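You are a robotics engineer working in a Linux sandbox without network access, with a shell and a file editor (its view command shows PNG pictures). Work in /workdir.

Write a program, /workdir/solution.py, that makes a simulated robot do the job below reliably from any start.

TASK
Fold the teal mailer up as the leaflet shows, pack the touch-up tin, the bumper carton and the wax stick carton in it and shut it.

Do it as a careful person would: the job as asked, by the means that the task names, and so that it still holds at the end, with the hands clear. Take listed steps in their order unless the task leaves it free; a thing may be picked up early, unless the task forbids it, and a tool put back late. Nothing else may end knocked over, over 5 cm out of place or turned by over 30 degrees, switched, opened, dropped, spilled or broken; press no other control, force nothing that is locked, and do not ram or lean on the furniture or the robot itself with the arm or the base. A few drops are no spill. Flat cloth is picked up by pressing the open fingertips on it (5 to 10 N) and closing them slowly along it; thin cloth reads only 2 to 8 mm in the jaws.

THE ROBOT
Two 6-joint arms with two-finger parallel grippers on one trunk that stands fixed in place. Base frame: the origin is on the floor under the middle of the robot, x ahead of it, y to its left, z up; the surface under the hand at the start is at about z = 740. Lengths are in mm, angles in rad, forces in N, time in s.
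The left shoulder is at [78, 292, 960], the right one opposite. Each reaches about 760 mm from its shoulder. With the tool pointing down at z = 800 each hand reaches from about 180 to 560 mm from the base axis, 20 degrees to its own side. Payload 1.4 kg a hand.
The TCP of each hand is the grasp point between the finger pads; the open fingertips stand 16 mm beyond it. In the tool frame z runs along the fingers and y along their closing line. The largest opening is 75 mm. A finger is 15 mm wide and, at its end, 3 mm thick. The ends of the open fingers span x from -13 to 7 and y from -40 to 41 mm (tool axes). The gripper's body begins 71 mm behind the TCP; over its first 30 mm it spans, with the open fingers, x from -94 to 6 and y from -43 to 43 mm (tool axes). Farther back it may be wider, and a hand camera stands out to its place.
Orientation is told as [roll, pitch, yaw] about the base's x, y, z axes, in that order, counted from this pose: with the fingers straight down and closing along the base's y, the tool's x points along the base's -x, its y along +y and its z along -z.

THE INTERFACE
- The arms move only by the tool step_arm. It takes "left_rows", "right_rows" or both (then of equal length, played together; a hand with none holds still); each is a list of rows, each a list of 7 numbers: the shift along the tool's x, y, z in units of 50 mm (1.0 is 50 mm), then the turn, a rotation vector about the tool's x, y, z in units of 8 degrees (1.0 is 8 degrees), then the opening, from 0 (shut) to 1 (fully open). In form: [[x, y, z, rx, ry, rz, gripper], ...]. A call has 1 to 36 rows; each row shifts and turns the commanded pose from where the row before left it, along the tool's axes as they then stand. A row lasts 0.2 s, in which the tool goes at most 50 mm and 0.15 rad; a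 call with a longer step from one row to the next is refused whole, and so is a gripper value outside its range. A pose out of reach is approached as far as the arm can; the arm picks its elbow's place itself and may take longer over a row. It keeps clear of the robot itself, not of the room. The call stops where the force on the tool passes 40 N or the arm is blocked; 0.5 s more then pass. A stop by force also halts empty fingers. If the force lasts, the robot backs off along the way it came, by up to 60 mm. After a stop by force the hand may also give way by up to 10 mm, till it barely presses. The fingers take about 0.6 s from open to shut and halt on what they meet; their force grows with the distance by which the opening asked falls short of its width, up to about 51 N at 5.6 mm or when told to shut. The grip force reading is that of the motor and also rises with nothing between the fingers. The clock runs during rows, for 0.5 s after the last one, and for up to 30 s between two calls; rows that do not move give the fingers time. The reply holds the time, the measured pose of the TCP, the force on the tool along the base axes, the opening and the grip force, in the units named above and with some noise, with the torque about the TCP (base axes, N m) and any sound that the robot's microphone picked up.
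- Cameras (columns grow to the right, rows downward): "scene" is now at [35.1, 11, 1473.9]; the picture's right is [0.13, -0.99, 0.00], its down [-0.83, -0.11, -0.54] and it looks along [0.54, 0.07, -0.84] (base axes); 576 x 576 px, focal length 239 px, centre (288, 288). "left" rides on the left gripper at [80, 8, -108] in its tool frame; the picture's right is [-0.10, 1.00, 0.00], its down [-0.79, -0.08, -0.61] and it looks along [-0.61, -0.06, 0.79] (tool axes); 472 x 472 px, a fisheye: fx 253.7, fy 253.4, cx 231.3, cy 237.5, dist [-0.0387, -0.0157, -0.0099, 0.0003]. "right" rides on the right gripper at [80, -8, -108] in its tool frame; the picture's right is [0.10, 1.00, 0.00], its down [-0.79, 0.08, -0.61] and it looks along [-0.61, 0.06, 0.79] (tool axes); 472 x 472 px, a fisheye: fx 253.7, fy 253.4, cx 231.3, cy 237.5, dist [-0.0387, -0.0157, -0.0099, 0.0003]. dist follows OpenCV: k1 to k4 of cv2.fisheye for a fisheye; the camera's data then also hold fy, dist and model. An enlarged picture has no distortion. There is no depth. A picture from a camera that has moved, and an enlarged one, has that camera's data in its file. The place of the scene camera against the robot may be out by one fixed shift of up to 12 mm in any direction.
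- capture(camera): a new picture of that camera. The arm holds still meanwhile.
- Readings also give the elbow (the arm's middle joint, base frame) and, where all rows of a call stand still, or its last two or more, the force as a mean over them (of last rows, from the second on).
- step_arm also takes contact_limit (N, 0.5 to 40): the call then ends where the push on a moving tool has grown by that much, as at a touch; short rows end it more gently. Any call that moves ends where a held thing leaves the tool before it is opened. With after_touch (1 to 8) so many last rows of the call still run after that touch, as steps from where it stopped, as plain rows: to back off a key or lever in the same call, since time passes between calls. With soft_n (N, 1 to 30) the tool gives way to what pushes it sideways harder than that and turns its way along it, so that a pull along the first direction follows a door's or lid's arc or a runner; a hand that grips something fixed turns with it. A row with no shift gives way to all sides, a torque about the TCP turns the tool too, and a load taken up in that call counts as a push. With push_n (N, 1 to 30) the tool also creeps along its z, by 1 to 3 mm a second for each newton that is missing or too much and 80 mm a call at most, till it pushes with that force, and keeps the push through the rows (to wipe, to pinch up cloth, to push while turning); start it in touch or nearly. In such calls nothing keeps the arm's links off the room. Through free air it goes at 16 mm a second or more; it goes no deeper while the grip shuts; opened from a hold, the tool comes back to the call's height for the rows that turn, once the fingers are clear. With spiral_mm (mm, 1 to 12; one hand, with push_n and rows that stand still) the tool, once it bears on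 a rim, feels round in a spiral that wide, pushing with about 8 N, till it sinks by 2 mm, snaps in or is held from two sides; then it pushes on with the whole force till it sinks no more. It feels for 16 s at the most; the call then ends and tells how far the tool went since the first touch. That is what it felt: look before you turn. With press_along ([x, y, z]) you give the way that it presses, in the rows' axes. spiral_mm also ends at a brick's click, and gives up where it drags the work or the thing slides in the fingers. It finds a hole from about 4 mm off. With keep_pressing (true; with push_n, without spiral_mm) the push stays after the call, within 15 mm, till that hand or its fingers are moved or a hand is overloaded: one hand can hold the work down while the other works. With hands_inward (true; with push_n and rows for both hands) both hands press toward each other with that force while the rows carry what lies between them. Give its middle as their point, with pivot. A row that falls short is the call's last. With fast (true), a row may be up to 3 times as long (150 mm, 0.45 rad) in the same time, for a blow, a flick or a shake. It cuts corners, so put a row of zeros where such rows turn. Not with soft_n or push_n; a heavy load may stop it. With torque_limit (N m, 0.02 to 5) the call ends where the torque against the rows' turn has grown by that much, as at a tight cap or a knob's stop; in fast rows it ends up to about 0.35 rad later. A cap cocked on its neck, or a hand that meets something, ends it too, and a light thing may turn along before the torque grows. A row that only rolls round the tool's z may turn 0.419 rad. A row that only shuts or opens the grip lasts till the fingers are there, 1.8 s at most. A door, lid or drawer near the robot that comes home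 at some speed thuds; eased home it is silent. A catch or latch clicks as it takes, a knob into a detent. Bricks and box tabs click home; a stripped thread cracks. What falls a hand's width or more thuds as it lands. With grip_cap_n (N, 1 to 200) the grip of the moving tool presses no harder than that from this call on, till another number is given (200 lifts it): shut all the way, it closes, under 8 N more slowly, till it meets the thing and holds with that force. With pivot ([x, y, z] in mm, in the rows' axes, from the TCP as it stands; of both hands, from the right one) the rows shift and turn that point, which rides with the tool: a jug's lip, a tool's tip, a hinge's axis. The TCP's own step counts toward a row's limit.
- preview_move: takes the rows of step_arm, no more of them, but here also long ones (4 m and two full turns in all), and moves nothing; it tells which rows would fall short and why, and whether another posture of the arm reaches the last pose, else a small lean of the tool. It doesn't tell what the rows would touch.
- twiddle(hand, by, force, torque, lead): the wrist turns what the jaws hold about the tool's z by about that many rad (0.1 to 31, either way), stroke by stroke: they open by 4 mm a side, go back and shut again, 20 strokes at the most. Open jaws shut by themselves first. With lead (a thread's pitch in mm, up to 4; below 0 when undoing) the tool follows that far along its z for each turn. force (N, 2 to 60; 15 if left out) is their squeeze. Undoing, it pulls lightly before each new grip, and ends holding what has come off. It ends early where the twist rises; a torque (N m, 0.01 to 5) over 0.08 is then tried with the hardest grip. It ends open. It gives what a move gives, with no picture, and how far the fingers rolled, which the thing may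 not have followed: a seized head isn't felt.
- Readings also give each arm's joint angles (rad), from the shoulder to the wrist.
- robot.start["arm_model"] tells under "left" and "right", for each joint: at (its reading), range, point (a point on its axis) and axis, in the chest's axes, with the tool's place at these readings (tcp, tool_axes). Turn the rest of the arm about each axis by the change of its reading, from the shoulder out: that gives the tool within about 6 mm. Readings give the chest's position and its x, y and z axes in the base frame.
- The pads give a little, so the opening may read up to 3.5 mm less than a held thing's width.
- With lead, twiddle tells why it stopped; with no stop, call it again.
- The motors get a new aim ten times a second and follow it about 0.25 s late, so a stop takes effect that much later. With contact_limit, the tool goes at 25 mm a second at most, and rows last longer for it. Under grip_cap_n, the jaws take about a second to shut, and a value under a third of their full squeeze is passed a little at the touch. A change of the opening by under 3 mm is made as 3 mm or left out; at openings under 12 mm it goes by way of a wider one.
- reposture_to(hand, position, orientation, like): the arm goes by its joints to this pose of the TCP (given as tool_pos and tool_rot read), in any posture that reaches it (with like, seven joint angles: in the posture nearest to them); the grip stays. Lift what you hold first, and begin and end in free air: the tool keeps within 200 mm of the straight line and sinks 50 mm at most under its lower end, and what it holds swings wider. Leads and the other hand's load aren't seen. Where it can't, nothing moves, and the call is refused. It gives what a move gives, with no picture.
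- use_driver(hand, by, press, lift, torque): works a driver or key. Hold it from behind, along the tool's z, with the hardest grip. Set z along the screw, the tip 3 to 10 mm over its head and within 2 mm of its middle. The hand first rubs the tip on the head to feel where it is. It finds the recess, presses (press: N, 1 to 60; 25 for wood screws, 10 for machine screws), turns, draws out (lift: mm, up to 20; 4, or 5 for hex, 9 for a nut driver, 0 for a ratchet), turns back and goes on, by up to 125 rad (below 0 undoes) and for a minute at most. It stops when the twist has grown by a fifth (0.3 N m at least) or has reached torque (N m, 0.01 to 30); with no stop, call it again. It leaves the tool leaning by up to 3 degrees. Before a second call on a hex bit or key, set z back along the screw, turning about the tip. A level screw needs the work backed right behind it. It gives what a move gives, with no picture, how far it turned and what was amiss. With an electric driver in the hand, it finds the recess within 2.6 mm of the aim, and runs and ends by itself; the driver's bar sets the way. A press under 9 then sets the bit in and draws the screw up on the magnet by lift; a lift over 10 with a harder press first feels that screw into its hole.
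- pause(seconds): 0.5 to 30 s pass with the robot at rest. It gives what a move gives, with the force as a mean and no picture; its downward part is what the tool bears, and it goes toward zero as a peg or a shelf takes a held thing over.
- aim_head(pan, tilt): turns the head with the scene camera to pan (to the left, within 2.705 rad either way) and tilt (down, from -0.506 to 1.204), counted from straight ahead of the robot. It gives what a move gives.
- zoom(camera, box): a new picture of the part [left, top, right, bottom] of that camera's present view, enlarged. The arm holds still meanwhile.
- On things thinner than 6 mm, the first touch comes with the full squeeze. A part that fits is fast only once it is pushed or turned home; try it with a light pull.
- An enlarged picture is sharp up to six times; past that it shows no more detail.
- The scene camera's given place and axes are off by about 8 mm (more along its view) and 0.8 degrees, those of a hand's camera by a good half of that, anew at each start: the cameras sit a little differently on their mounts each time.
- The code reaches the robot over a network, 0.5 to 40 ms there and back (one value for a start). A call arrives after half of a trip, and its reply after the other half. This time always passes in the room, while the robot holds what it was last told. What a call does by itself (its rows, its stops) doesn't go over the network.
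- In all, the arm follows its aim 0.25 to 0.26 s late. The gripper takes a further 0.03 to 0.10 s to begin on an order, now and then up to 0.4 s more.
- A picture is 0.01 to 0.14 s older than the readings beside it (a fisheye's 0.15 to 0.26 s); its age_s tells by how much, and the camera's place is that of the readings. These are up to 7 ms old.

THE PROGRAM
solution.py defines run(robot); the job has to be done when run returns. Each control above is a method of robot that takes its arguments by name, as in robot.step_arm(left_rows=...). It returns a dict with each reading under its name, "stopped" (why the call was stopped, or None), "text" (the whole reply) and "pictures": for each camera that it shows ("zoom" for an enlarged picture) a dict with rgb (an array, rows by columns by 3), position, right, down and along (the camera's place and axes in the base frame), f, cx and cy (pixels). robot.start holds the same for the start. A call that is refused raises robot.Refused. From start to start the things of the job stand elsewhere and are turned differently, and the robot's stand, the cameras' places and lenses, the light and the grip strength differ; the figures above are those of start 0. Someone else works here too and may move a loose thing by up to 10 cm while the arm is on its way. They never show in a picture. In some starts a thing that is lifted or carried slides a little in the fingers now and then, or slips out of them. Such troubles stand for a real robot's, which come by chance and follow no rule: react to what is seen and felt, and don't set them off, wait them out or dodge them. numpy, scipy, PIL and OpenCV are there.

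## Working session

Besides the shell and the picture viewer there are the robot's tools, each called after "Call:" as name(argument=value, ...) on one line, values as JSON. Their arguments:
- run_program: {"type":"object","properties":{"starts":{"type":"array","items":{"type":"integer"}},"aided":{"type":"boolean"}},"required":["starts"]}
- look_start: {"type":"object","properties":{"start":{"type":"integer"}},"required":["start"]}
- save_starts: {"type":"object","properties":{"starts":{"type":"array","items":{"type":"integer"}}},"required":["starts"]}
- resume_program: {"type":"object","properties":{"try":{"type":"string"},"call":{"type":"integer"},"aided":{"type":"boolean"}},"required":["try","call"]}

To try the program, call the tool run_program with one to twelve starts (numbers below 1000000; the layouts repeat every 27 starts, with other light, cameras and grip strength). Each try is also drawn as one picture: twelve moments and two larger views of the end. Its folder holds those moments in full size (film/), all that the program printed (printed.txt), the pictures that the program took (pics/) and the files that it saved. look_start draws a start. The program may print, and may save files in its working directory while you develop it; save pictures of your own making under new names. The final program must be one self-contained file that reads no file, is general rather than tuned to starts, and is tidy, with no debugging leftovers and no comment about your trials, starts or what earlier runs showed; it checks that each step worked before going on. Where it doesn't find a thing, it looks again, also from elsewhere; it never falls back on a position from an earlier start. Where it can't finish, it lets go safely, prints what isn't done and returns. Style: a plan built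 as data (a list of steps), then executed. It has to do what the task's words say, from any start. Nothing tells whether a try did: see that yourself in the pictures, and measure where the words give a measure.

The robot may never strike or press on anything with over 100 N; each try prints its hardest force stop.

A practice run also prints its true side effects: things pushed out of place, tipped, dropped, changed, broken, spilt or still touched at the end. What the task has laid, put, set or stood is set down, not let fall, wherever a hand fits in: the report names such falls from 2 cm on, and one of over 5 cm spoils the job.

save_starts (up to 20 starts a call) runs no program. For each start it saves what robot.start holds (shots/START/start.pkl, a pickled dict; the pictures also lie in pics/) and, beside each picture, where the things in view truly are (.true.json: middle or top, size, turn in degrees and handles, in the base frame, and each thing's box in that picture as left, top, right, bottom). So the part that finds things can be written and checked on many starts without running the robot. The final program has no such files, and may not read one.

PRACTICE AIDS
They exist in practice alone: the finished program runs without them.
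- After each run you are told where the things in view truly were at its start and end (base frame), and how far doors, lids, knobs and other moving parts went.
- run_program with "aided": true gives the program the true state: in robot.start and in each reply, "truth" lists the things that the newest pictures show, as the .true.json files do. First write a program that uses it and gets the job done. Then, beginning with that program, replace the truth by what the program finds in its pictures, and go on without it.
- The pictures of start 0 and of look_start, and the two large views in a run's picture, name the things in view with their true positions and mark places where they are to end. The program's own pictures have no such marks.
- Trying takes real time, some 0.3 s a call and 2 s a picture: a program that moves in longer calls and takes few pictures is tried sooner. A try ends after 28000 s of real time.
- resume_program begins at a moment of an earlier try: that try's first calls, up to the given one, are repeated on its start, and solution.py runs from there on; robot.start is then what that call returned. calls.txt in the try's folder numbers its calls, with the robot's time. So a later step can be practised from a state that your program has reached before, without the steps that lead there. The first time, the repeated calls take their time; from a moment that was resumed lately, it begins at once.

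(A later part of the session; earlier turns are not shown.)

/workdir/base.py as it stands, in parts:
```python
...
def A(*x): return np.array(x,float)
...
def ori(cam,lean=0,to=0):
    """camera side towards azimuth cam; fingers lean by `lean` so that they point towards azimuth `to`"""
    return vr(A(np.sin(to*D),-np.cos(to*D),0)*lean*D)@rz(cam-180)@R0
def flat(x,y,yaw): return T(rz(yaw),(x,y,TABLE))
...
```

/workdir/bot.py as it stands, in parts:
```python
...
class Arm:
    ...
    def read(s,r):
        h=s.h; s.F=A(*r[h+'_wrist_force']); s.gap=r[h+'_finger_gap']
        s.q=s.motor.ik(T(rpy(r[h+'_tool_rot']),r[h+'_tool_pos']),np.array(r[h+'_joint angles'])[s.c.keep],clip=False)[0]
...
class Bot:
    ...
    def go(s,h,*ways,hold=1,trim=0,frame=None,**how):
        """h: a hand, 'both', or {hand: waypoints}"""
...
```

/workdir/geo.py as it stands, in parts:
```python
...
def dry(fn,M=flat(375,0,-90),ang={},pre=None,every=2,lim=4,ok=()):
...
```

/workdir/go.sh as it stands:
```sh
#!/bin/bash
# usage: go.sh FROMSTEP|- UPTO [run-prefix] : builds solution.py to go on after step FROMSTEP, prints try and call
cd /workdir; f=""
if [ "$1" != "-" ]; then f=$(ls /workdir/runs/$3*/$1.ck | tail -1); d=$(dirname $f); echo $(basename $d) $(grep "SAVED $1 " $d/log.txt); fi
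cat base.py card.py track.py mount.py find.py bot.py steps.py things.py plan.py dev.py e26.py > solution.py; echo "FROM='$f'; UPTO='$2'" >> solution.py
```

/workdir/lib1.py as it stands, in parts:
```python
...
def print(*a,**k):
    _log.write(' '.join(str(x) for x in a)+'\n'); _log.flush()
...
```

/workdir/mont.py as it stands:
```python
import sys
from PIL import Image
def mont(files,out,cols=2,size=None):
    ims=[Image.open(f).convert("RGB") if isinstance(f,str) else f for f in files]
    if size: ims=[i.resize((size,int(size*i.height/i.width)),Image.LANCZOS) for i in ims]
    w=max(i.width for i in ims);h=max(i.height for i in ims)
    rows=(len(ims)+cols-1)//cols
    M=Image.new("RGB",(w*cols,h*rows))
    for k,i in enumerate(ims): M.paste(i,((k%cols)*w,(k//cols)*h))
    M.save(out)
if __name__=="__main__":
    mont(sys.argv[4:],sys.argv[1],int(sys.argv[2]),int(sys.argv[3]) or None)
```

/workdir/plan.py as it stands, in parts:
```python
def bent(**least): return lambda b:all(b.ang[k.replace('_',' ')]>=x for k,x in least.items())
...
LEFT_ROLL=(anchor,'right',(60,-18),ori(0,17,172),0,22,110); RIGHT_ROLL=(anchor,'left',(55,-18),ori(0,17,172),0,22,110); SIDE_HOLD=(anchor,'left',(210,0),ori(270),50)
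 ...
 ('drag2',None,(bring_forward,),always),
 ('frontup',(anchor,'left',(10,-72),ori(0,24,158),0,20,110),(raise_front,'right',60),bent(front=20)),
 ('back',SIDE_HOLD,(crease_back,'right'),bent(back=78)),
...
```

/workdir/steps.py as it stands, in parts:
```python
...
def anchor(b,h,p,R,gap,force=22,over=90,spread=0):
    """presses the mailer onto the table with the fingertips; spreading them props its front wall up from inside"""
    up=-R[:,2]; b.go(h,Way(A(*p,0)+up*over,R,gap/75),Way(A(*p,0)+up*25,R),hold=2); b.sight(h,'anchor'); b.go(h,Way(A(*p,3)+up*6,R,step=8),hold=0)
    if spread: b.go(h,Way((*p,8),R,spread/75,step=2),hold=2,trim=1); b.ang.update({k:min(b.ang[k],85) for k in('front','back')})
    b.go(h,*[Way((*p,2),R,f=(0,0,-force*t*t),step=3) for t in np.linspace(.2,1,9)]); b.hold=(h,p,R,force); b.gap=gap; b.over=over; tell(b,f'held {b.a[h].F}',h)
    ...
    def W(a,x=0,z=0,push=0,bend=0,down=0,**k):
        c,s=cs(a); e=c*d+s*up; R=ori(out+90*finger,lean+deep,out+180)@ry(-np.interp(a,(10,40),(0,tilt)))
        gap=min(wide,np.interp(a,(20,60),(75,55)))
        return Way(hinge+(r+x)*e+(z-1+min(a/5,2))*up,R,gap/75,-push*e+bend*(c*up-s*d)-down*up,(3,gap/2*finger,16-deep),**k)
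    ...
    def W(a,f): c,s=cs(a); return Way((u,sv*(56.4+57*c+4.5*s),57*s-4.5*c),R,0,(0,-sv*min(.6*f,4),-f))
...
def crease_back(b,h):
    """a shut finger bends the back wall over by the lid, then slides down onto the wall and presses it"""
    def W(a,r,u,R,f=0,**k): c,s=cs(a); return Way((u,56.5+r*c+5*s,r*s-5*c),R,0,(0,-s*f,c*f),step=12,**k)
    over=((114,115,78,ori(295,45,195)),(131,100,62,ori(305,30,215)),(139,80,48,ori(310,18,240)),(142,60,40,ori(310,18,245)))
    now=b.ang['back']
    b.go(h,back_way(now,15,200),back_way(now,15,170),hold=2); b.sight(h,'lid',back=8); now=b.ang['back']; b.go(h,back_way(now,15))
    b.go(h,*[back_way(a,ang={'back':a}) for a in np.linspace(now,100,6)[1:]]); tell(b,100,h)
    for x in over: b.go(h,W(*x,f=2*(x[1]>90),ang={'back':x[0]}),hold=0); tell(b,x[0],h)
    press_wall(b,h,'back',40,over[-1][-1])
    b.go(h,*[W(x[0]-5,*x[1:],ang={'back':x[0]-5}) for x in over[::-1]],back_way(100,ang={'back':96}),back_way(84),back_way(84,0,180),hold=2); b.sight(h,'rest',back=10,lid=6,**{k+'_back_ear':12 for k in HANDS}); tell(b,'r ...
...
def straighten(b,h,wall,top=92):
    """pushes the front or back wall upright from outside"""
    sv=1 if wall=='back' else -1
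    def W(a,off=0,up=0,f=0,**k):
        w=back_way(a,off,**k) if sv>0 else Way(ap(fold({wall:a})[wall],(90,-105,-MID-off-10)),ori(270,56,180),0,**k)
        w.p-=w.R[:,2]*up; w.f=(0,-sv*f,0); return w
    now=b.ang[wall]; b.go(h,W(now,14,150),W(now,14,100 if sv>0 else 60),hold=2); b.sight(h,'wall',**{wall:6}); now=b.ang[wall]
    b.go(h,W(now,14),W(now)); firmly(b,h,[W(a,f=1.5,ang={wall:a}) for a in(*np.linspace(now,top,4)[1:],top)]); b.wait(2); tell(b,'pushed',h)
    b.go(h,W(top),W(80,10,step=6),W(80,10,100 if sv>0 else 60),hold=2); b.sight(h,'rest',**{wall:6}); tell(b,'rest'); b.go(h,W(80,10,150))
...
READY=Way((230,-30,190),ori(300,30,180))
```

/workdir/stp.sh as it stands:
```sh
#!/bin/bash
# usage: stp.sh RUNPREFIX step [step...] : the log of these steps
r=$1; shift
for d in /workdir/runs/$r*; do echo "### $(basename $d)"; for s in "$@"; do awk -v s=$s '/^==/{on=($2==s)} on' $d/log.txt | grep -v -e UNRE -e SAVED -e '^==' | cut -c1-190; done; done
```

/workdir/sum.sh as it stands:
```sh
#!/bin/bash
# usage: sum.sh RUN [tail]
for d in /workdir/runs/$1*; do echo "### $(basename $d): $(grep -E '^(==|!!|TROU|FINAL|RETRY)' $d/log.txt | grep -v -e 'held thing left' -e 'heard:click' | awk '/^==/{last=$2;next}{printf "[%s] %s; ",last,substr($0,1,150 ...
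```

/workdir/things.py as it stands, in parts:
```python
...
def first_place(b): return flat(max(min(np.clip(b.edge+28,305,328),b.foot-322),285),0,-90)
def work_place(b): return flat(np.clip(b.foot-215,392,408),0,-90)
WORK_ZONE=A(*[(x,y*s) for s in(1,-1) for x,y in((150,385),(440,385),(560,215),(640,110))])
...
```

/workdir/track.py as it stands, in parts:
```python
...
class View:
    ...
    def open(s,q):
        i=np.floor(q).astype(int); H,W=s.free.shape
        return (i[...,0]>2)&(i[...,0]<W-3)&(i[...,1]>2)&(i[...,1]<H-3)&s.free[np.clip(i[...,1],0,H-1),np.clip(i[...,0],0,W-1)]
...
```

```bash
cd /workdir && python3 - <<'E'
import re
def sub(f,a,b):
    s=open(f).read(); assert s.count(a)==1,(f,a,s.count(a)); open(f,'w').write(s.replace(a,b))
sub('steps.py',"(139,80,48,ori(310,18,240)),(142,60,40,ori(310,18,245))","(139,80,48,ori(310,18,208)),(142,60,40,ori(310,14,205))")
sub('steps.py',"""    now=b.ang[wall]; b.go(h,W(now,14,150),W(now,14,100 if sv>0 else 60),hold=2)""","""    now=b.ang[wall]; b.go(h,W(now,14,150),W(now,14,100 if sv>0 else 60),hold=2)""")
sub('steps.py',"""        w.p-=w.R[:,2]*up; w.f=(0,-sv*f,0); return w""","""        w.p+=A(up*.9,0,up*.2) if sv>0 else -w.R[:,2]*up; w.f=(0,-sv*f,0); return w""")
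sub('plan.py',"bent(front=20)","bent(front=15)")
sub('things.py',"np.clip(b.foot-215,392,408)","np.clip(b.foot-215,392,400)")
E
cat > d24.py <<'E'
import geo; from geo import *
for back in(67,80,92):
  an={'front':85,'back':back,'right wing':30,'left outer':10,'left top':8}
  for h in HANDS: an.update({h+' '+k:88 for k in('front ear','back ear')})
  def pre(b): b.go('both',READY); anchor(b,*LEFT_ROLL[1:])
  print(back); dry(lambda b:straighten(b,'left','back',89),flat(400,0,-90),an,pre=pre,ok=('lid',))
E
python3 d24.py; ./go.sh - end
```

```text
67
see wall r:f+0/base=-1 r:f-0/base=-1 l:far=616
pushed l:f-0/lw=-4 l:far=616 r:f+0/base=-1 r:f-0/base=-1 l:f+0/lw=-5 l:f+1/lw=-10 l:f-1/lw=-10 l:f+2/lw=-8 l:f-2/lw=1 l:rail/lw=3
see rest r:f+0/base=-1 r:f-0/base=-1
end l:J4=3 r:f+0/base=-1 r:f-0/base=-1
80
see wall r:f+0/base=-1 r:f-0/base=-1
pushed r:f+0/base=-1 r:f-0/base=-1 l:f+0/lw=-2 l:f+1/lw=-4 l:f+2/lw=-3 l:f-0/lw=-4 l:f-1/lw=-6 l:f-2/lw=1 l:rail/lw=3
see rest r:f+0/base=-1 r:f-0/base=-1
end l:J4=3 r:f+0/base=-1 r:f-0/base=-1
92
see wall r:f+0/base=-1 r:f-0/base=-1
pushed r:f+0/base=-1 r:f-0/base=-1 l:f+0/lw=1 l:f+1/lw=2 l:f-0/lw=1 l:f-1/lw=2 l:f+2/lw=4 l:f-2/lw=4
see rest r:f+0/base=-1 r:f-0/base=-1
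end l:J4=3 r:f+0/base=-1 r:f-0/base=-1
```

Call:
run_program(starts=[2,3,4,5,6,7], aided=true)

```text
start 2: the program ran to its end; ended at 599 s after 313 calls; force stops 0; side effects: none; picture: runs/094_start2/film.png
truly, at the start (base frame, mm): teal mailer middle [318.0, 161.0, 741.0], turned -90.0 degrees; touch-up tin middle [542.0, 418.0, 751.0], turned 157.0 degrees; teal mailer inside top [322.0, 161.0, 743.0], turned -90.0 degrees; bumper carton middle [520.0, -54.0, 750.0], turned -152.0 degrees; wax stick carton middle [496.0, -177.0, 749.0], turned 99.0 degrees; teal mailer left outer wall middle [317.0, 299.0, 741.0], turned to -0.0 degrees (shut 90.0, open 0.0); teal mailer left wall top middle [317.0, 337.0, 741.0], turned to 0.0 degrees (shut 90.0, open 0.0); teal mailer left back ear middle [407.0, 287.0, 741.0], turned to 0.0 degrees (shut 90.0, open 0.0); teal mailer left front ear middle [228.0, 286.0, 741.0], turned to -0.0 degrees (shut 90.0, open 0.0); teal mailer left inner wall middle [317.0, 374.0, 741.0], turned to 0.0 degrees (shut 90.0, open 0.0); teal mailer back wall middle [409.0, 162.0, 741.0], turned to -0.0 degrees (shut 90.0, open 0.0); teal mailer front wall middle [227.0, 160.0, 741.0], turned to 0.0 degrees (shut 90.0, open 0.0); teal mailer left lid wing middle [498.0, 280.0, 741.0], turned to 0.0 degrees (shut 90.0, open 0.0); teal mailer lid middle [498.0, 162.0, 741.0], turned to -0.0 degrees (shut 90.0, open 0.0); teal mailer right back ear middle [408.0, 36.0, 741.0], turned to 0.0 degrees (shut 90.0, open 0.0); teal mailer right outer wall middle [319.0, 23.0, 741.0], turned to -0.0 degrees (shut 90.0, open 0.0)
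truly, at the end (base frame, mm): teal mailer middle [408.0, 1.0, 741.0], turned -91.0 degrees; touch-up tin middle [542.0, 418.0, 751.0], turned 157.0 degrees; teal mailer inside top [412.0, 1.0, 743.0], turned -91.0 degrees; bumper carton middle [571.0, -312.0, 750.0], turned 180.0 degrees; wax stick carton middle [502.0, -412.0, 749.0], turned -14.0 degrees; teal mailer left front ear middle [379.0, 102.0, 774.0], turned to 89.5 degrees (shut 90.0, open 0.0); teal mailer left inner wall middle [410.0, 98.0, 778.0], turned to 98.9 degrees (shut 90.0, open 0.0); teal mailer left outer wall middle [410.0, 105.0, 776.0], turned to 89.7 degrees (shut 90.0, open 0.0); teal mailer left wall top middle [410.0, 102.0, 811.0], turned to 80.4 degrees (shut 90.0, open 0.0); teal mailer left back ear middle [442.0, 101.0, 775.0], turned to 89.5 degrees (shut 90.0, open 0.0); teal mailer front wall middle [353.0, 2.0, 776.0], turned to 91.0 degrees (shut 90.0, open 0.0); teal mailer back wall middle [466.0, 1.0, 776.0], turned to 88.1 degrees (shut 90.0, open 0.0); teal mailer left lid wing middle [471.0, 118.0, 865.0], turned to 1.3 degrees (shut 90.0, open 0.0); teal mailer lid middle [470.0, 1.0, 865.0], turned to -0.9 degrees (shut 90.0, open 0.0); teal mailer right lid wing middle [461.0, -116.0, 866.0], turned to 16.4 degrees (shut 90.0, open 0.0); teal mailer right front ear middle [376.0, -98.0, 774.0], turned to 90.3 degrees (shut 90.0, open 0.0)
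truly, parts that move: teal mailer left outer wall turns from 90 (shut) to 0 (open) degrees: -0 at the start, -3.1 to 90.4 on the way, 89.7 at the end; teal mailer left wall top turns from 90 (shut) to 0 (open) degrees: 0 at the start, -1 to 98.5 on the way, 80.4 at the end; teal mailer left back ear turns from 90 (shut) to 0 (open) degrees: 0 at the start, -76.5 to 152.2 on the way, 89.5 at the end; teal mailer left front ear turns from 90 (shut) to 0 (open) degrees: -0 at the start, -77.4 to 161.4 on the way, 89.5 at the end; teal mailer left inner wall turns from 90 (shut) to 0 (open) degrees: 0 at the start, 0 to 111.3 on the way, 98.9 at the end; teal mailer back wall turns from 90 (shut) to 0 (open) degrees: -0 at the start, -0 to 161.9 on the way, 88.1 at the end; teal mailer front wall turns from 90 (shut) to 0 (open) degrees: 0 at the start, 0 to 162.4 on the way, 91 at the end; teal mailer left lid wing turns from 90 (shut) to 0 (open) degrees: 0 at the start, -0.1 to 2.6 on the way, 1.3 at the end

start 3: the program ran to its end; ended at 652 s after 337 calls; force stops 1, the hardest at 40 N; side effects: kit box is still touched; picture: runs/094_start3/film.png
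truly, at the start (base frame, mm): teal mailer middle [355.0, 83.0, 741.0], turned -73.0 degrees; touch-up tin middle [559.0, 389.0, 751.0], turned 30.0 degrees; teal mailer inside top [359.0, 84.0, 743.0], turned -73.0 degrees; bumper carton middle [418.0, -270.0, 750.0], turned -79.0 degrees; wax stick carton middle [569.0, -295.0, 749.0], turned -69.0 degrees; teal mailer right front ear middle [307.0, -63.0, 741.0], turned to -0.0 degrees (shut 90.0, open 0.0); teal mailer left outer wall middle [314.0, 215.0, 741.0], turned to -0.0 degrees (shut 90.0, open 0.0); teal mailer left front ear middle [232.0, 175.0, 741.0], turned to -0.0 degrees (shut 90.0, open 0.0); teal mailer front wall middle [269.0, 56.0, 741.0], turned to 0.0 degrees (shut 90.0, open 0.0); teal mailer left wall top middle [302.0, 251.0, 741.0], turned to 0.0 degrees (shut 90.0, open 0.0); teal mailer right outer wall middle [397.0, -49.0, 741.0], turned to -0.0 degrees (shut 90.0, open 0.0); teal mailer right wall top middle [408.0, -85.0, 741.0], turned to 0.0 degrees (shut 90.0, open 0.0); teal mailer left back ear middle [403.0, 229.0, 741.0], turned to 0.0 degrees (shut 90.0, open 0.0); teal mailer right inner wall middle [419.0, -120.0, 741.0], turned to 0.0 degrees (shut 90.0, open 0.0); teal mailer left inner wall middle [291.0, 286.0, 741.0], turned to 0.0 degrees (shut 90.0, open 0.0); teal mailer back wall middle [442.0, 110.0, 741.0], turned to -0.0 degrees (shut 90.0, open 0.0)
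truly, at the end (base frame, mm): teal mailer middle [414.0, -4.0, 741.0], turned -93.0 degrees; touch-up tin middle [559.0, 389.0, 751.0], turned 30.0 degrees; teal mailer inside top [418.0, -4.0, 743.0], turned -93.0 degrees; bumper carton middle [518.0, -395.0, 750.0], turned -11.0 degrees; wax stick carton middle [569.0, -295.0, 749.0], turned -69.0 degrees; teal mailer left front ear middle [388.0, 98.0, 774.0], turned to 89.5 degrees (shut 90.0, open 0.0); teal mailer left inner wall middle [419.0, 93.0, 778.0], turned to 98.8 degrees (shut 90.0, open 0.0); teal mailer left outer wall middle [419.0, 100.0, 776.0], turned to 89.7 degrees (shut 90.0, open 0.0); teal mailer right inner wall middle [402.0, -215.0, 750.0], turned to 13.5 degrees (shut 90.0, open 0.0); teal mailer left back ear middle [451.0, 95.0, 775.0], turned to 89.5 degrees (shut 90.0, open 0.0); teal mailer left wall top middle [419.0, 97.0, 811.0], turned to 80.5 degrees (shut 90.0, open 0.0); teal mailer front wall middle [358.0, -1.0, 776.0], turned to 90.9 degrees (shut 90.0, open 0.0); teal mailer back wall middle [471.0, -7.0, 776.0], turned to 88.2 degrees (shut 90.0, open 0.0); teal mailer right wall top middle [404.0, -179.0, 742.0], turned to 0.0 degrees (shut 90.0, open 0.0); teal mailer right outer wall middle [406.0, -141.0, 742.0], turned to 0.1 degrees (shut 90.0, open 0.0); teal mailer left lid wing middle [481.0, 111.0, 865.0], turned to 0.4 degrees (shut 90.0, open 0.0)
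truly, parts that move: teal mailer right front ear turns from 90 (shut) to 0 (open) degrees: -0 at the start, -77.6 to 160.3 on the way, 91.5 at the end; teal mailer left outer wall turns from 90 (shut) to 0 (open) degrees: -0 at the start, -3.5 to 90.4 on the way, 89.7 at the end; teal mailer left front ear turns from 90 (shut) to 0 (open) degrees: -0 at the start, -77.6 to 156.9 on the way, 89.5 at the end; teal mailer front wall turns from 90 (shut) to 0 (open) degrees: 0 at the start, 0 to 162.5 on the way, 90.9 at the end; teal mailer left wall top turns from 90 (shut) to 0 (open) degrees: 0 at the start, -0.7 to 98.5 on the way, 80.5 at the end; teal mailer right outer wall turns from 90 (shut) to 0 (open) degrees: -0 at the start, -0.1 to 9.4 on the way, 0.1 at the end; teal mailer right wall top turns from 90 (shut) to 0 (open) degrees: 0 at the start, -0.9 to 14.7 on the way, 0 at the end; teal mailer left back ear turns from 90 (shut) to 0 (open) degrees: 0 at the start, -76.7 to 151.9 on the way, 89.5 at the end

start 4: the program ran to its end; ended at 798 s after 423 calls; force stops 0; side effects: none; picture: runs/094_start4/film.png
truly, at the start (base frame, mm): teal mailer middle [356.0, 84.0, 741.0], turned -74.0 degrees; touch-up tin middle [608.0, 343.0, 751.0], turned 3.0 degrees; teal mailer inside top [360.0, 85.0, 743.0], turned -74.0 degrees; bumper carton middle [431.0, -290.0, 750.0], turned -28.0 degrees; wax stick carton middle [545.0, -87.0, 749.0], turned -155.0 degrees; teal mailer left front ear middle [236.0, 181.0, 741.0], turned to -0.0 degrees (shut 90.0, open 0.0); teal mailer left outer wall middle [319.0, 217.0, 741.0], turned to -0.0 degrees (shut 90.0, open 0.0); teal mailer left wall top middle [309.0, 254.0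, 741.0], turned to 0.0 degrees (shut 90.0, open 0.0); teal mailer front wall middle [269.0, 60.0, 741.0], turned to 0.0 degrees (shut 90.0, open 0.0); teal mailer right front ear middle [304.0, -60.0, 741.0], turned to -0.0 degrees (shut 90.0, open 0.0); teal mailer left inner wall middle [299.0, 290.0, 741.0], turned to 0.0 degrees (shut 90.0, open 0.0); teal mailer left back ear middle [409.0, 229.0, 741.0], turned to 0.0 degrees (shut 90.0, open 0.0); teal mailer back wall middle [444.0, 109.0, 741.0], turned to -0.0 degrees (shut 90.0, open 0.0); teal mailer right outer wall middle [394.0, -48.0, 741.0], turned to -0.0 degrees (shut 90.0, open 0.0); teal mailer right wall top middle [404.0, -85.0, 741.0], turned to 0.0 degrees (shut 90.0, open 0.0); teal mailer right inner wall middle [414.0, -121.0, 741.0], turned to 0.0 degrees (shut 90.0, open 0.0)
truly, at the end (base frame, mm): teal mailer middle [396.0, 1.0, 741.0], turned -90.0 degrees; touch-up tin middle [400.0, 52.0, 754.0], turned 0.0 degrees; teal mailer inside top [400.0, 1.0, 743.0], turned -90.0 degrees; bumper carton middle [440.0, -284.0, 750.0], turned -29.0 degrees; wax stick carton middle [399.0, -60.0, 752.0], turned -180.0 degrees; teal mailer left lid wing middle [455.0, 119.0, 865.0], turned to 0.4 degrees (shut 90.0, open 0.0); teal mailer right lid wing middle [458.0, -117.0, 865.0], turned to -3.6 degrees (shut 90.0, open 0.0); teal mailer left wall top middle [396.0, 101.0, 811.0], turned to 79.2 degrees (shut 90.0, open 0.0); teal mailer right wall top middle [396.0, -99.0, 811.0], turned to 81.5 degrees (shut 90.0, open 0.0); teal mailer left outer wall middle [396.0, 104.0, 776.0], turned to 89.7 degrees (shut 90.0, open 0.0); teal mailer left front ear middle [364.0, 101.0, 775.0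], turned to 89.5 degrees (shut 90.0, open 0.0); teal mailer right outer wall middle [396.0, -103.0, 776.0], turned to 89.6 degrees (shut 90.0, open 0.0); teal mailer left inner wall middle [396.0, 97.0, 778.0], turned to 100.1 degrees (shut 90.0, open 0.0); teal mailer right front ear middle [364.0, -99.0, 775.0], turned to 89.5 degrees (shut 90.0, open 0.0); teal mailer right inner wall middle [396.0, -95.0, 778.0], turned to 97.9 degrees (shut 90.0, open 0.0); teal mailer tuck flap middle [459.0, 1.0, 951.0], turned to -0.5 degrees (shut 90.0, open 0.0)
truly, parts that move: teal mailer left front ear turns from 90 (shut) to 0 (open) degrees: -0 at the start, -77.4 to 155.5 on the way, 89.5 at the end; teal mailer left outer wall turns from 90 (shut) to 0 (open) degrees: -0 at the start, -3.4 to 90.4 on the way, 89.7 at the end; teal mailer left wall top turns from 90 (shut) to 0 (open) degrees: 0 at the start, -0.9 to 87.7 on the way, 79.2 at the end; teal mailer front wall turns from 90 (shut) to 0 (open) degrees: 0 at the start, 0 to 162.5 on the way, 89.3 at the end; teal mailer right front ear turns from 90 (shut) to 0 (open) degrees: -0 at the start, -77.4 to 157.7 on the way, 89.5 at the end; teal mailer left inner wall turns from 90 (shut) to 0 (open) degrees: 0 at the start, 0 to 110.1 on the way, 100.1 at the end; teal mailer left back ear turns from 90 (shut) to 0 (open) degrees: 0 at the start, -77.2 to 150.7 on the way, 89.5 at the end; teal mailer back wall turns from 90 (shut) to 0 (open) degrees: -0 at the start, -0 to 162.1 on the way, 89.1 at the end

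start 5: the program ran to its end; ended at 86 s after 47 calls; force stops 1, the hardest at 40 N; side effects: kit box back is still touched; picture: runs/094_start5/film.png
truly, at the start (base frame, mm): teal mailer middle [317.0, 143.0, 741.0], turned -59.0 degrees; touch-up tin middle [342.0, 491.0, 751.0], turned 169.0 degrees; teal mailer inside top [320.0, 145.0, 743.0], turned -59.0 degrees; bumper carton middle [548.0, 14.0, 750.0], turned 15.0 degrees; wax stick carton middle [410.0, -204.0, 749.0], turned -118.0 degrees; teal mailer right front ear middle [304.0, -11.0, 741.0], turned to -0.0 degrees (shut 90.0, open 0.0); teal mailer front wall middle [239.0, 96.0, 741.0], turned to 0.0 degrees (shut 90.0, open 0.0); teal mailer left back ear middle [330.0, 296.0, 741.0], turned to 0.0 degrees (shut 90.0, open 0.0); teal mailer left outer wall middle [246.0, 261.0, 741.0], turned to -0.0 degrees (shut 90.0, open 0.0); teal mailer right outer wall middle [387.0, 24.0, 741.0], turned to -0.0 degrees (shut 90.0, open 0.0); teal mailer left wall top middle [227.0, 294.0, 741.0], turned to 0.0 degrees (shut 90.0, open 0.0); teal mailer right wall top middle [406.0, -8.0, 741.0], turned to 0.0 degrees (shut 90.0, open 0.0); teal mailer left inner wall middle [208.0, 326.0, 741.0], turned to 0.0 degrees (shut 90.0, open 0.0); teal mailer right inner wall middle [426.0, -40.0, 741.0], turned to 0.0 degrees (shut 90.0, open 0.0); teal mailer back wall middle [395.0, 189.0, 741.0], turned to -0.0 degrees (shut 90.0, open 0.0); teal mailer left front ear middle [176.0, 204.0, 741.0], turned to -0.0 degrees (shut 90.0, open 0.0)
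truly, at the end (base frame, mm): teal mailer middle [316.0, 28.0, 741.0], turned -80.0 degrees; touch-up tin middle [342.0, 491.0, 751.0], turned 169.0 degrees; teal mailer inside top [320.0, 28.0, 743.0], turned -80.0 degrees; bumper carton middle [527.0, -338.0, 750.0], turned -4.0 degrees; wax stick carton middle [461.0, -437.0, 749.0], turned 161.0 degrees; teal mailer back wall middle [406.0, 43.0, 741.0], turned to -0.0 degrees (shut 90.0, open 0.0); teal mailer right inner wall middle [353.0, -182.0, 742.0], turned to 0.1 degrees (shut 90.0, open 0.0); teal mailer left back ear middle [382.0, 166.0, 742.0], turned to 0.1 degrees (shut 90.0, open 0.0); teal mailer right wall top middle [346.0, -146.0, 742.0], turned to -0.1 degrees (shut 90.0, open 0.0); teal mailer right front ear middle [249.0, -111.0, 742.0], turned to 0.2 degrees (shut 90.0, open 0.0); teal mailer right outer wall middle [340.0, -108.0, 742.0], turned to 0.0 degrees (shut 90.0, open 0.0); teal mailer lid middle [494.0, 59.0, 742.0], turned to 0.0 degrees (shut 90.0, open 0.0); teal mailer left lid wing middle [473.0, 175.0, 742.0], turned to 0.1 degrees (shut 90.0, open 0.0); teal mailer left outer wall middle [292.0, 163.0, 742.0], turned to 0.0 degrees (shut 90.0, open 0.0); teal mailer left wall top middle [285.0, 201.0, 742.0], turned to 0.0 degrees (shut 90.0, open 0.0); teal mailer right back ear middle [426.0, -80.0, 742.0], turned to 0.0 degrees (shut 90.0, open 0.0)
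truly, parts that move: teal mailer right front ear turns from 90 (shut) to 0 (open) degrees: -0 at the start, -0 to 0.2 on the way, 0.2 at the end; teal mailer front wall turns from 90 (shut) to 0 (open) degrees: 0 at the start, 0 to 0 on the way, 0 at the end; teal mailer left back ear turns from 90 (shut) to 0 (open) degrees: 0 at the start, 0 to 0.1 on the way, 0.1 at the end; teal mailer left outer wall turns from 90 (shut) to 0 (open) degrees: -0 at the start, -0 to 0.1 on the way, 0 at the end; teal mailer right outer wall turns from 90 (shut) to 0 (open) degrees: -0 at the start, -0 to -0 on the way, 0 at the end; teal mailer left wall top turns from 90 (shut) to 0 (open) degrees: 0 at the start, 0 to 0 on the way, 0 at the end; teal mailer right wall top turns from 90 (shut) to 0 (open) degrees: 0 at the start, -0.2 to 0 on the way, -0.1 at the end; teal mailer left inner wall turns from 90 (shut) to 0 (open) degrees: 0 at the start, 0 to 0 on the way, 0 at the end

start 6: the program ran to its end; ended at 1019 s after 533 calls; force stops 0; side effects: none; picture: runs/094_start6/film.png
truly, at the start (base frame, mm): teal mailer middle [474.0, -93.0, 741.0], turned 34.0 degrees; touch-up tin middle [476.0, 261.0, 751.0], turned 165.0 degrees; teal mailer inside top [472.0, -90.0, 743.0], turned 34.0 degrees; bumper carton middle [509.0, -363.0, 750.0], turned -17.0 degrees; wax stick carton middle [647.0, -328.0, 749.0], turned -174.0 degrees; teal mailer tuck flap middle [326.0, 128.0, 741.0], turned to -0.0 degrees (shut 90.0, open 0.0); teal mailer lid middle [374.0, 57.0, 741.0], turned to -0.0 degrees (shut 90.0, open 0.0); teal mailer left lid wing middle [276.0, -8.0, 741.0], turned to 0.0 degrees (shut 90.0, open 0.0); teal mailer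 left inner wall middle [297.0, -211.0, 741.0], turned to 0.0 degrees (shut 90.0, open 0.0); teal mailer left wall top middle [328.0, -191.0, 741.0], turned to 0.0 degrees (shut 90.0, open 0.0); teal mailer back wall middle [423.0, -17.0, 741.0], turned to -0.0 degrees (shut 90.0, open 0.0); teal mailer left outer wall middle [359.0, -170.0, 741.0], turned to -0.0 degrees (shut 90.0, open 0.0); teal mailer right lid wing middle [472.0, 122.0, 741.0], turned to 0.0 degrees (shut 90.0, open 0.0); teal mailer left front ear middle [420.0, -237.0, 741.0], turned to -0.0 degrees (shut 90.0, open 0.0); teal mailer left back ear middle [320.0, -88.0, 741.0], turned to 0.0 degrees (shut 90.0, open 0.0); teal mailer right back ear middle [528.0, 51.0, 741.0], turned to 0.0 degrees (shut 90.0, open 0.0)
truly, at the end (base frame, mm): teal mailer middle [399.0, -6.0, 741.0], turned -96.0 degrees; touch-up tin middle [409.0, 46.0, 754.0], turned 162.0 degrees; teal mailer inside top [403.0, -7.0, 743.0], turned -96.0 degrees; bumper carton middle [401.0, -20.0, 753.0], turned -5.0 degrees; wax stick carton middle [390.0, -71.0, 752.0], turned 175.0 degrees; teal mailer right wall top middle [389.0, -106.0, 811.0], turned to 80.4 degrees (shut 90.0, open 0.0); teal mailer right front ear middle [358.0, -103.0, 775.0], turned to 89.5 degrees (shut 90.0, open 0.0); teal mailer right outer wall middle [389.0, -109.0, 776.0], turned to 89.7 degrees (shut 90.0, open 0.0); teal mailer left front ear middle [378.0, 97.0, 775.0], turned to 89.5 degrees (shut 90.0, open 0.0); teal mailer left wall top middle [409.0, 94.0, 811.0], turned to 80.8 degrees (shut 90.0, open 0.0); teal mailer right inner wall middle [390.0, -102.0, 778.0], turned to 98.9 degrees (shut 90.0, open 0.0); teal mailer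 right lid wing middle [392.0, -96.0, 783.0], turned to 93.7 degrees (shut 90.0, open 0.0); teal mailer left outer wall middle [410.0, 97.0, 776.0], turned to 89.7 degrees (shut 90.0, open 0.0); teal mailer left inner wall middle [409.0, 90.0, 778.0], turned to 98.5 degrees (shut 90.0, open 0.0); teal mailer left lid wing middle [410.0, 82.0, 783.0], turned to 96.9 degrees (shut 90.0, open 0.0)
truly, parts that move: teal mailer tuck flap turns from 90 (shut) to 0 (open) degrees: -0 at the start, -1.3 to 114.9 on the way, 88.1 at the end; teal mailer lid turns from 90 (shut) to 0 (open) degrees: -0 at the start, -5.5 to 91.5 on the way, 91.5 at the end; teal mailer left lid wing turns from 90 (shut) to 0 (open) degrees: 0 at the start, -0.1 to 169 on the way, 96.9 at the end; teal mailer left inner wall turns from 90 (shut) to 0 (open) degrees: 0 at the start, 0 to 111.6 on the way, 98.5 at the end; teal mailer left wall top turns from 90 (shut) to 0 (open) degrees: 0 at the start, -0.8 to 98.9 on the way, 80.8 at the end; teal mailer back wall turns from 90 (shut) to 0 (open) degrees: -0 at the start, -0 to 162.2 on the way, 90.9 at the end; teal mailer left outer wall turns from 90 (shut) to 0 (open) degrees: -0 at the start, -3 to 90.4 on the way, 89.7 at the end; teal mailer right lid wing turns from 90 (shut) to 0 (open) degrees: 0 at the start, -19.5 to 163.6 on the way, 93.7 at the end

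start 7: the program ran to its end; ended at 981 s after 512 calls; force stops 0; side effects: none; picture: runs/094_start7/film.png
truly, at the start (base frame, mm): teal mailer middle [358.0, 160.0, 741.0], turned -87.0 degrees; touch-up tin middle [506.0, 486.0, 751.0], turned 120.0 degrees; teal mailer inside top [362.0, 161.0, 743.0], turned -87.0 degrees; bumper carton middle [511.0, -163.0, 750.0], turned -87.0 degrees; wax stick carton middle [586.0, -21.0, 749.0], turned -147.0 degrees; teal mailer left front ear middle [261.0, 280.0, 741.0], turned to -0.0 degrees (shut 90.0, open 0.0); teal mailer left outer wall middle [350.0, 298.0, 741.0], turned to -0.0 degrees (shut 90.0, open 0.0); teal mailer left wall top middle [348.0, 336.0, 741.0], turned to 0.0 degrees (shut 90.0, open 0.0); teal mailer left inner wall middle [345.0, 373.0, 741.0], turned to 0.0 degrees (shut 90.0, open 0.0); teal mailer front wall middle [268.0, 155.0, 741.0], turned to 0.0 degrees (shut 90.0, open 0.0); teal mailer left back ear middle [440.0, 291.0, 741.0], turned to 0.0 degrees (shut 90.0, open 0.0); teal mailer back wall middle [449.0, 166.0, 741.0], turned to -0.0 degrees (shut 90.0, open 0.0); teal mailer left lid wing middle [531.0, 289.0, 741.0], turned to 0.0 degrees (shut 90.0, open 0.0); teal mailer right front ear middle [276.0, 30.0, 741.0], turned to -0.0 degrees (shut 90.0, open 0.0); teal mailer right outer wall middle [366.0, 23.0, 741.0], turned to -0.0 degrees (shut 90.0, open 0.0); teal mailer lid middle [538.0, 171.0, 741.0], turned to -0.0 degrees (shut 90.0, open 0.0)
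truly, at the end (base frame, mm): teal mailer middle [389.0, -13.0, 741.0], turned -93.0 degrees; touch-up tin middle [391.0, 38.0, 754.0], turned 93.0 degrees; teal mailer inside top [393.0, -13.0, 743.0], turned -93.0 degrees; bumper carton middle [393.0, -23.0, 753.0], turned 178.0 degrees; wax stick carton middle [384.0, -79.0, 752.0], turned 177.0 degrees; teal mailer right wall top middle [383.0, -113.0, 811.0], turned to 80.5 degrees (shut 90.0, open 0.0); teal mailer right front ear middle [352.0, -111.0, 775.0], turned to 89.5 degrees (shut 90.0, open 0.0); teal mailer right outer wall middle [383.0, -116.0, 776.0], turned to 89.7 degrees (shut 90.0, open 0.0); teal mailer left wall top middle [394.0, 87.0, 811.0], turned to 79.0 degrees (shut 90.0, open 0.0); teal mailer left front ear middle [363.0, 89.0, 775.0], turned to 89.5 degrees (shut 90.0, open 0.0); teal mailer right inner wall middle [384.0, -109.0, 778.0], turned to 98.8 degrees (shut 90.0, open 0.0); teal mailer right lid wing middle [386.0, -102.0, 783.0], turned to 97.6 degrees (shut 90.0, open 0.0); teal mailer left outer wall middle [394.0, 90.0, 776.0], turned to 89.7 degrees (shut 90.0, open 0.0); teal mailer left inner wall middle [394.0, 83.0, 778.0], turned to 100.3 degrees (shut 90.0, open 0.0); teal mailer left lid wing middle [395.0, 75.0, 783.0], turned to 98.4 degrees (shut 90.0, open 0.0)
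truly, parts that move: teal mailer left front ear turns from 90 (shut) to 0 (open) degrees: -0 at the start, -78.5 to 156.3 on the way, 89.5 at the end; teal mailer left outer wall turns from 90 (shut) to 0 (open) degrees: -0 at the start, -3.7 to 90.4 on the way, 89.7 at the end; teal mailer left wall top turns from 90 (shut) to 0 (open) degrees: 0 at the start, -1.2 to 80.5 on the way, 79 at the end; teal mailer left inner wall turns from 90 (shut) to 0 (open) degrees: 0 at the start, 0 to 111.8 on the way, 100.3 at the end; teal mailer front wall turns from 90 (shut) to 0 (open) degrees: 0 at the start, 0 to 162.7 on the way, 89.4 at the end; teal mailer left back ear turns from 90 (shut) to 0 (open) degrees: 0 at the start, -78.1 to 152 on the way, 89.5 at the end; teal mailer back wall turns from 90 (shut) to 0 (open) degrees: -0 at the start, -0 to 162.3 on the way, 90.9 at the end; teal mailer left lid wing turns from 90 (shut) to 0 (open) degrees: 0 at the start, -0.1 to 171.8 on the way, 98.4 at the end
```

```bash
cd /workdir && ./sum.sh 094 3
```

```text
### 094_start2: [flatten] TROUBLE lost sight of the mailer; last: flatten
== flatten
[313] see l anchor 56 0.37 [0. 0. 0.]
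TROUBLE lost sight of the mailer
### 094_start3: [rightroll] !! 337 stopped in row 16 (right hand): the force on the tool passed its limit at 40 N (the readings are from after the stop); [rightroll] TROUBLE a hand was held up; last: rightroll
(array([-0.5,  0.7,  4.2]), [-0.05, 0.0, 0.01], array([ 59.8, -20.1,   3.2])) (array([ 0.3, -0.3, -1.5]), [0.06, -0.07, 0.0], array([262.3, -15.6,   8.6]))
!! 337 stopped in row 16 (right hand): the force on the tool passed its limit at 40 N (the readings are from after the stop)
TROUBLE a hand was held up
### 094_start4: [bumper] TROUBLE the bumper carton is not to be seen; last: bumper
SAVED wax 422
== bumper
TROUBLE the bumper carton is not to be seen
### 094_start5: [drag1] !! 47 stopped in row 29 (right hand): the force on the tool passed its limit at 40 N (the readings are from after the stop); [drag1] TROUBLE a hand was held up; last: drag1
(array([ 5.1, -4.3,  0.6]), [0.1, 0.0, 0.02], array([-73.6,  36.3,   5.7])) (array([ 0. , -0.6,  0.4]), [0.03, -0.02, 0.02], array([ 269.2, -202.2,    0.1]))
!! 47 stopped in row 29 (right hand): the force on the tool passed its limit at 40 N (the readings are from after the stop)
TROUBLE a hand was held up
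### 094_start6: [shut] FINAL lt=81 lw=97 rt=80 rw=94; last: shut
[529] off m[399, -6, 741]-96 | r [ -1.3 -17.5 133.5] e[-1.3 -2.4  0.2] g70
FINAL lt=81 lw=97 rt=80 rw=94
SAVED shut 533
### 094_start7: [shut] FINAL lt=79 lw=98 rt=80 rw=98; last: shut
[508] off m[389, -13, 741]-93 | r [ -2.5 -16.8 133.4] e[-2.5 -1.8  0. ] g70
FINAL lt=79 lw=98 rt=80 rw=98
SAVED shut 512
```

```bash
cd /workdir && ./stp.sh 094_start2 leftroll flatten | cut -c1-170 | tail -12; ./stp.sh 094_start3 rightlift rightroll; ./stp.sh 094_start4 refind; ./stp.sh 094_start5 drag1 | tail -12; rm -f /tmp/a.png; ls runs/094_start4/f0*.png | tail -8; python3 mont.py /tmp/a.png 3 520 runs/094_start2/v313.png $(ls runs/094_start2/v*.png | tail -2 | head -1) $(ls runs/094_start4/f0*.png | tail -9 | head -4)
```

```text
[297] (163, 48) m[409, 2, 741]-91 li=75 lt=90 | l [82.9 -5.3 24.6] e[ 1.8  2.7 -0.2] g24
298 pinch [90.0, 68.8, 111.3, 89.6, 89.6] 91.0 86.5 [100.1  -6.   27.1] 8.6 33.2 [ 6.2 -5.1 -5.9]
301 26 [90.0, 70.1, 110.0, 89.6, 89.6] 91.0 86.5 [99.9 -6.8 25.6] 8.8 22.4 [ 0.3 -3.2 11.2]
302 22 [90.0, 71.1, 109.0, 89.6, 89.6] 91.0 86.5 [99.8 -7.7 24.5] 8.8 22.5 [-4.4  0.1 16.8]
303 19 [89.9, 75.8, 104.4, 89.5, 89.5] 91.0 86.5 [100.1  -8.2  23.3] 8.9 23.4 [-2.9  0.6 22.6]
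!! 304  heard:click, click
304 18 [89.9, 80.4, 100.0, 89.5, 89.5] 91.0 87.4 [101.   -9.5  21.2] 9.0 23.1 [-3.9  1.1 24.4]
305 eased [89.8, 80.4, 99.9, 89.5, 89.5] 91.0 87.7 [99.8 -5.8 25.2] 9.0 23.1 [-1.1  0.4 -0.1]
306 open [89.7, 80.4, 98.9, 89.5, 89.5] 91.0 88.1 [101.6  -8.2  24.3] 24.0 0.2 [-0.5  0.  -1.9]
[308] rolled m[408, 1, 741]-91 back=88 li=99 lt=80
[313] see l anchor 56 0.37 [0. 0. 0.]
TROUBLE lost sight of the mailer
### 094_start3
[314] see r lift 196 0.88 [-2.4 -3.1  2.2] lo:92/90 rfe:89/92
[314] bend -2 m[413, -4, 741]-93
[316] in m[413, -4, 741]-93 | r [240.8  -9.1  -0.5] e[-6.7 -4.1  0.5] g75
[318] 18 m[413, -4, 741]-93 ri=7 rt=7 | r [239.7  -8.8  19. ] e[-4.3 -3.8 -3.7] g75
[319] 36 m[413, -4, 741]-93 ri=15 rt=15 | r [233.1  -9.2  37.4] e[-0.9 -4.2 -5. ] g67
[320] 54 m[413, -4, 741]-93 ri=30 | r [222.3  -9.2  51.2] e[ 3.7 -4.2 -6.7] g59
[324] see r lift 213 0.86 [-0.4  2.7  0.5] lo:92/90 back:86/88 rfe:89/92
[324] bend 13 m[414, -4, 741]-93 ri=12 rt=-1
[328] in m[414, -4, 741]-93 | r [242.1  -5.1  14.3] e[-4.2 -0.1  0.4] g75
[330] 32 m[414, -3, 741]-93 ri=28 rt=10 | r [226.6  -7.7  36.3] e[-10.   -2.7  -2.2] g70
[331] 54 m[414, -3, 741]-93 ri=31 ro=9 rt=12 | r [210.8  -8.3  52.1] e[-7.7 -3.3 -5.8] g58
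[335] see r lift 213 0.87 [1.3 0.3 0.5] ri:16/14 lo:92/90 rfe:89/92
[335] bend 16 m[414, -4, 741]-93 ri=14 ro=0 rt=0
(array([-0.5,  0.7,  4.2]), [-0.05, 0.0, 0.01], array([ 59.8, -20.1,   3.2])) (array([ 0.3, -0.3, -1.5]), [0.06, -0.07, 0.0], array([262.3, -15.6,   8.6]))
!! 337 stopped in row 16 (right hand): the force on the tool passed its limit at 40 N (the readings are from after the stop)
TROUBLE a hand was held up
### 094_start4
[380] survey tou[608, 343, 751]3 bum[440, -284, 750]-29 wax[555, -322, 749]179
find tin 0.8 (array([588.6, 326.2]), 5)
find wax stick carton 0.7 (array([ 530.1, -317.6]), -179)
find bumper carton 5.4 (array([ 417.8, -277. ]), -23)
[382] survey tou[608, 343, 751]3 bum[440, -284, 750]-29 wax[555, -322, 749]179
find bumper carton 4.7 (array([ 417.9, -277.6]), -22)
[384] survey tou[608, 343, 751]3 bum[440, -284, 750]-29 wax[555, -322, 749]179
find bumper carton 5.3 (array([ 417.4, -276.9]), 158)
[386] see l locate 214 0.86 [  3.2 -14.7  -0.1] lt:82/79 li:98/100
[386] see l locate 225 0.91 [ 0.4 -0.2  0.1] lt:82/79 ro:87/90 li:98/100
[387] see r locate 190 0.86 [ 0.1 -2.4 -0.2] lt:82/79 li:98/100
[387] see r locate 197 0.9 [ 0.2 -0.7 -0. ] lt:82/79 li:98/100
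[387] located [396.2  -0.3] -90 foot 698 m[395, 1, 741]-90 rbe=90
find wax stick carton 0.8 (array([ 469.1, -439.9]), -18)
find bumper carton 2.5 (array([ 532.2, -339.8]), 179)
[41] see l locate 284 0.95 [-3.7 -2.1  0. ]
[41] see l locate 284 0.95 [ 0.  0. -0.]
[42] see r locate 269 0.94 [ 1.2  0.  -0.2]
[42] see r locate 268 0.93 [ 0.1 -0.  -0.1]
[42] located [320.1 144.7] -59 foot 634 m[317, 143, 741]-59
[44] see l drag 259 0.96 [-0.2 -0.4  0.2]
[45] see r drag 196 0.92 [-1.5  0.3 -4.5]
(array([ 5.1, -4.3,  0.6]), [0.1, 0.0, 0.02], array([-73.6,  36.3,   5.7])) (array([ 0. , -0.6,  0.4]), [0.03, -0.02, 0.02], array([ 269.2, -202.2,    0.1]))
!! 47 stopped in row 29 (right hand): the force on the tool passed its limit at 40 N (the readings are from after the stop)
TROUBLE a hand was held up
runs/094_start4/f023.png
runs/094_start4/f024.png
runs/094_start4/f025.png
runs/094_start4/f026.png
runs/094_start4/f027.png
runs/094_start4/f028.png
runs/094_start4/f029.png
runs/094_start4/f030.png
```

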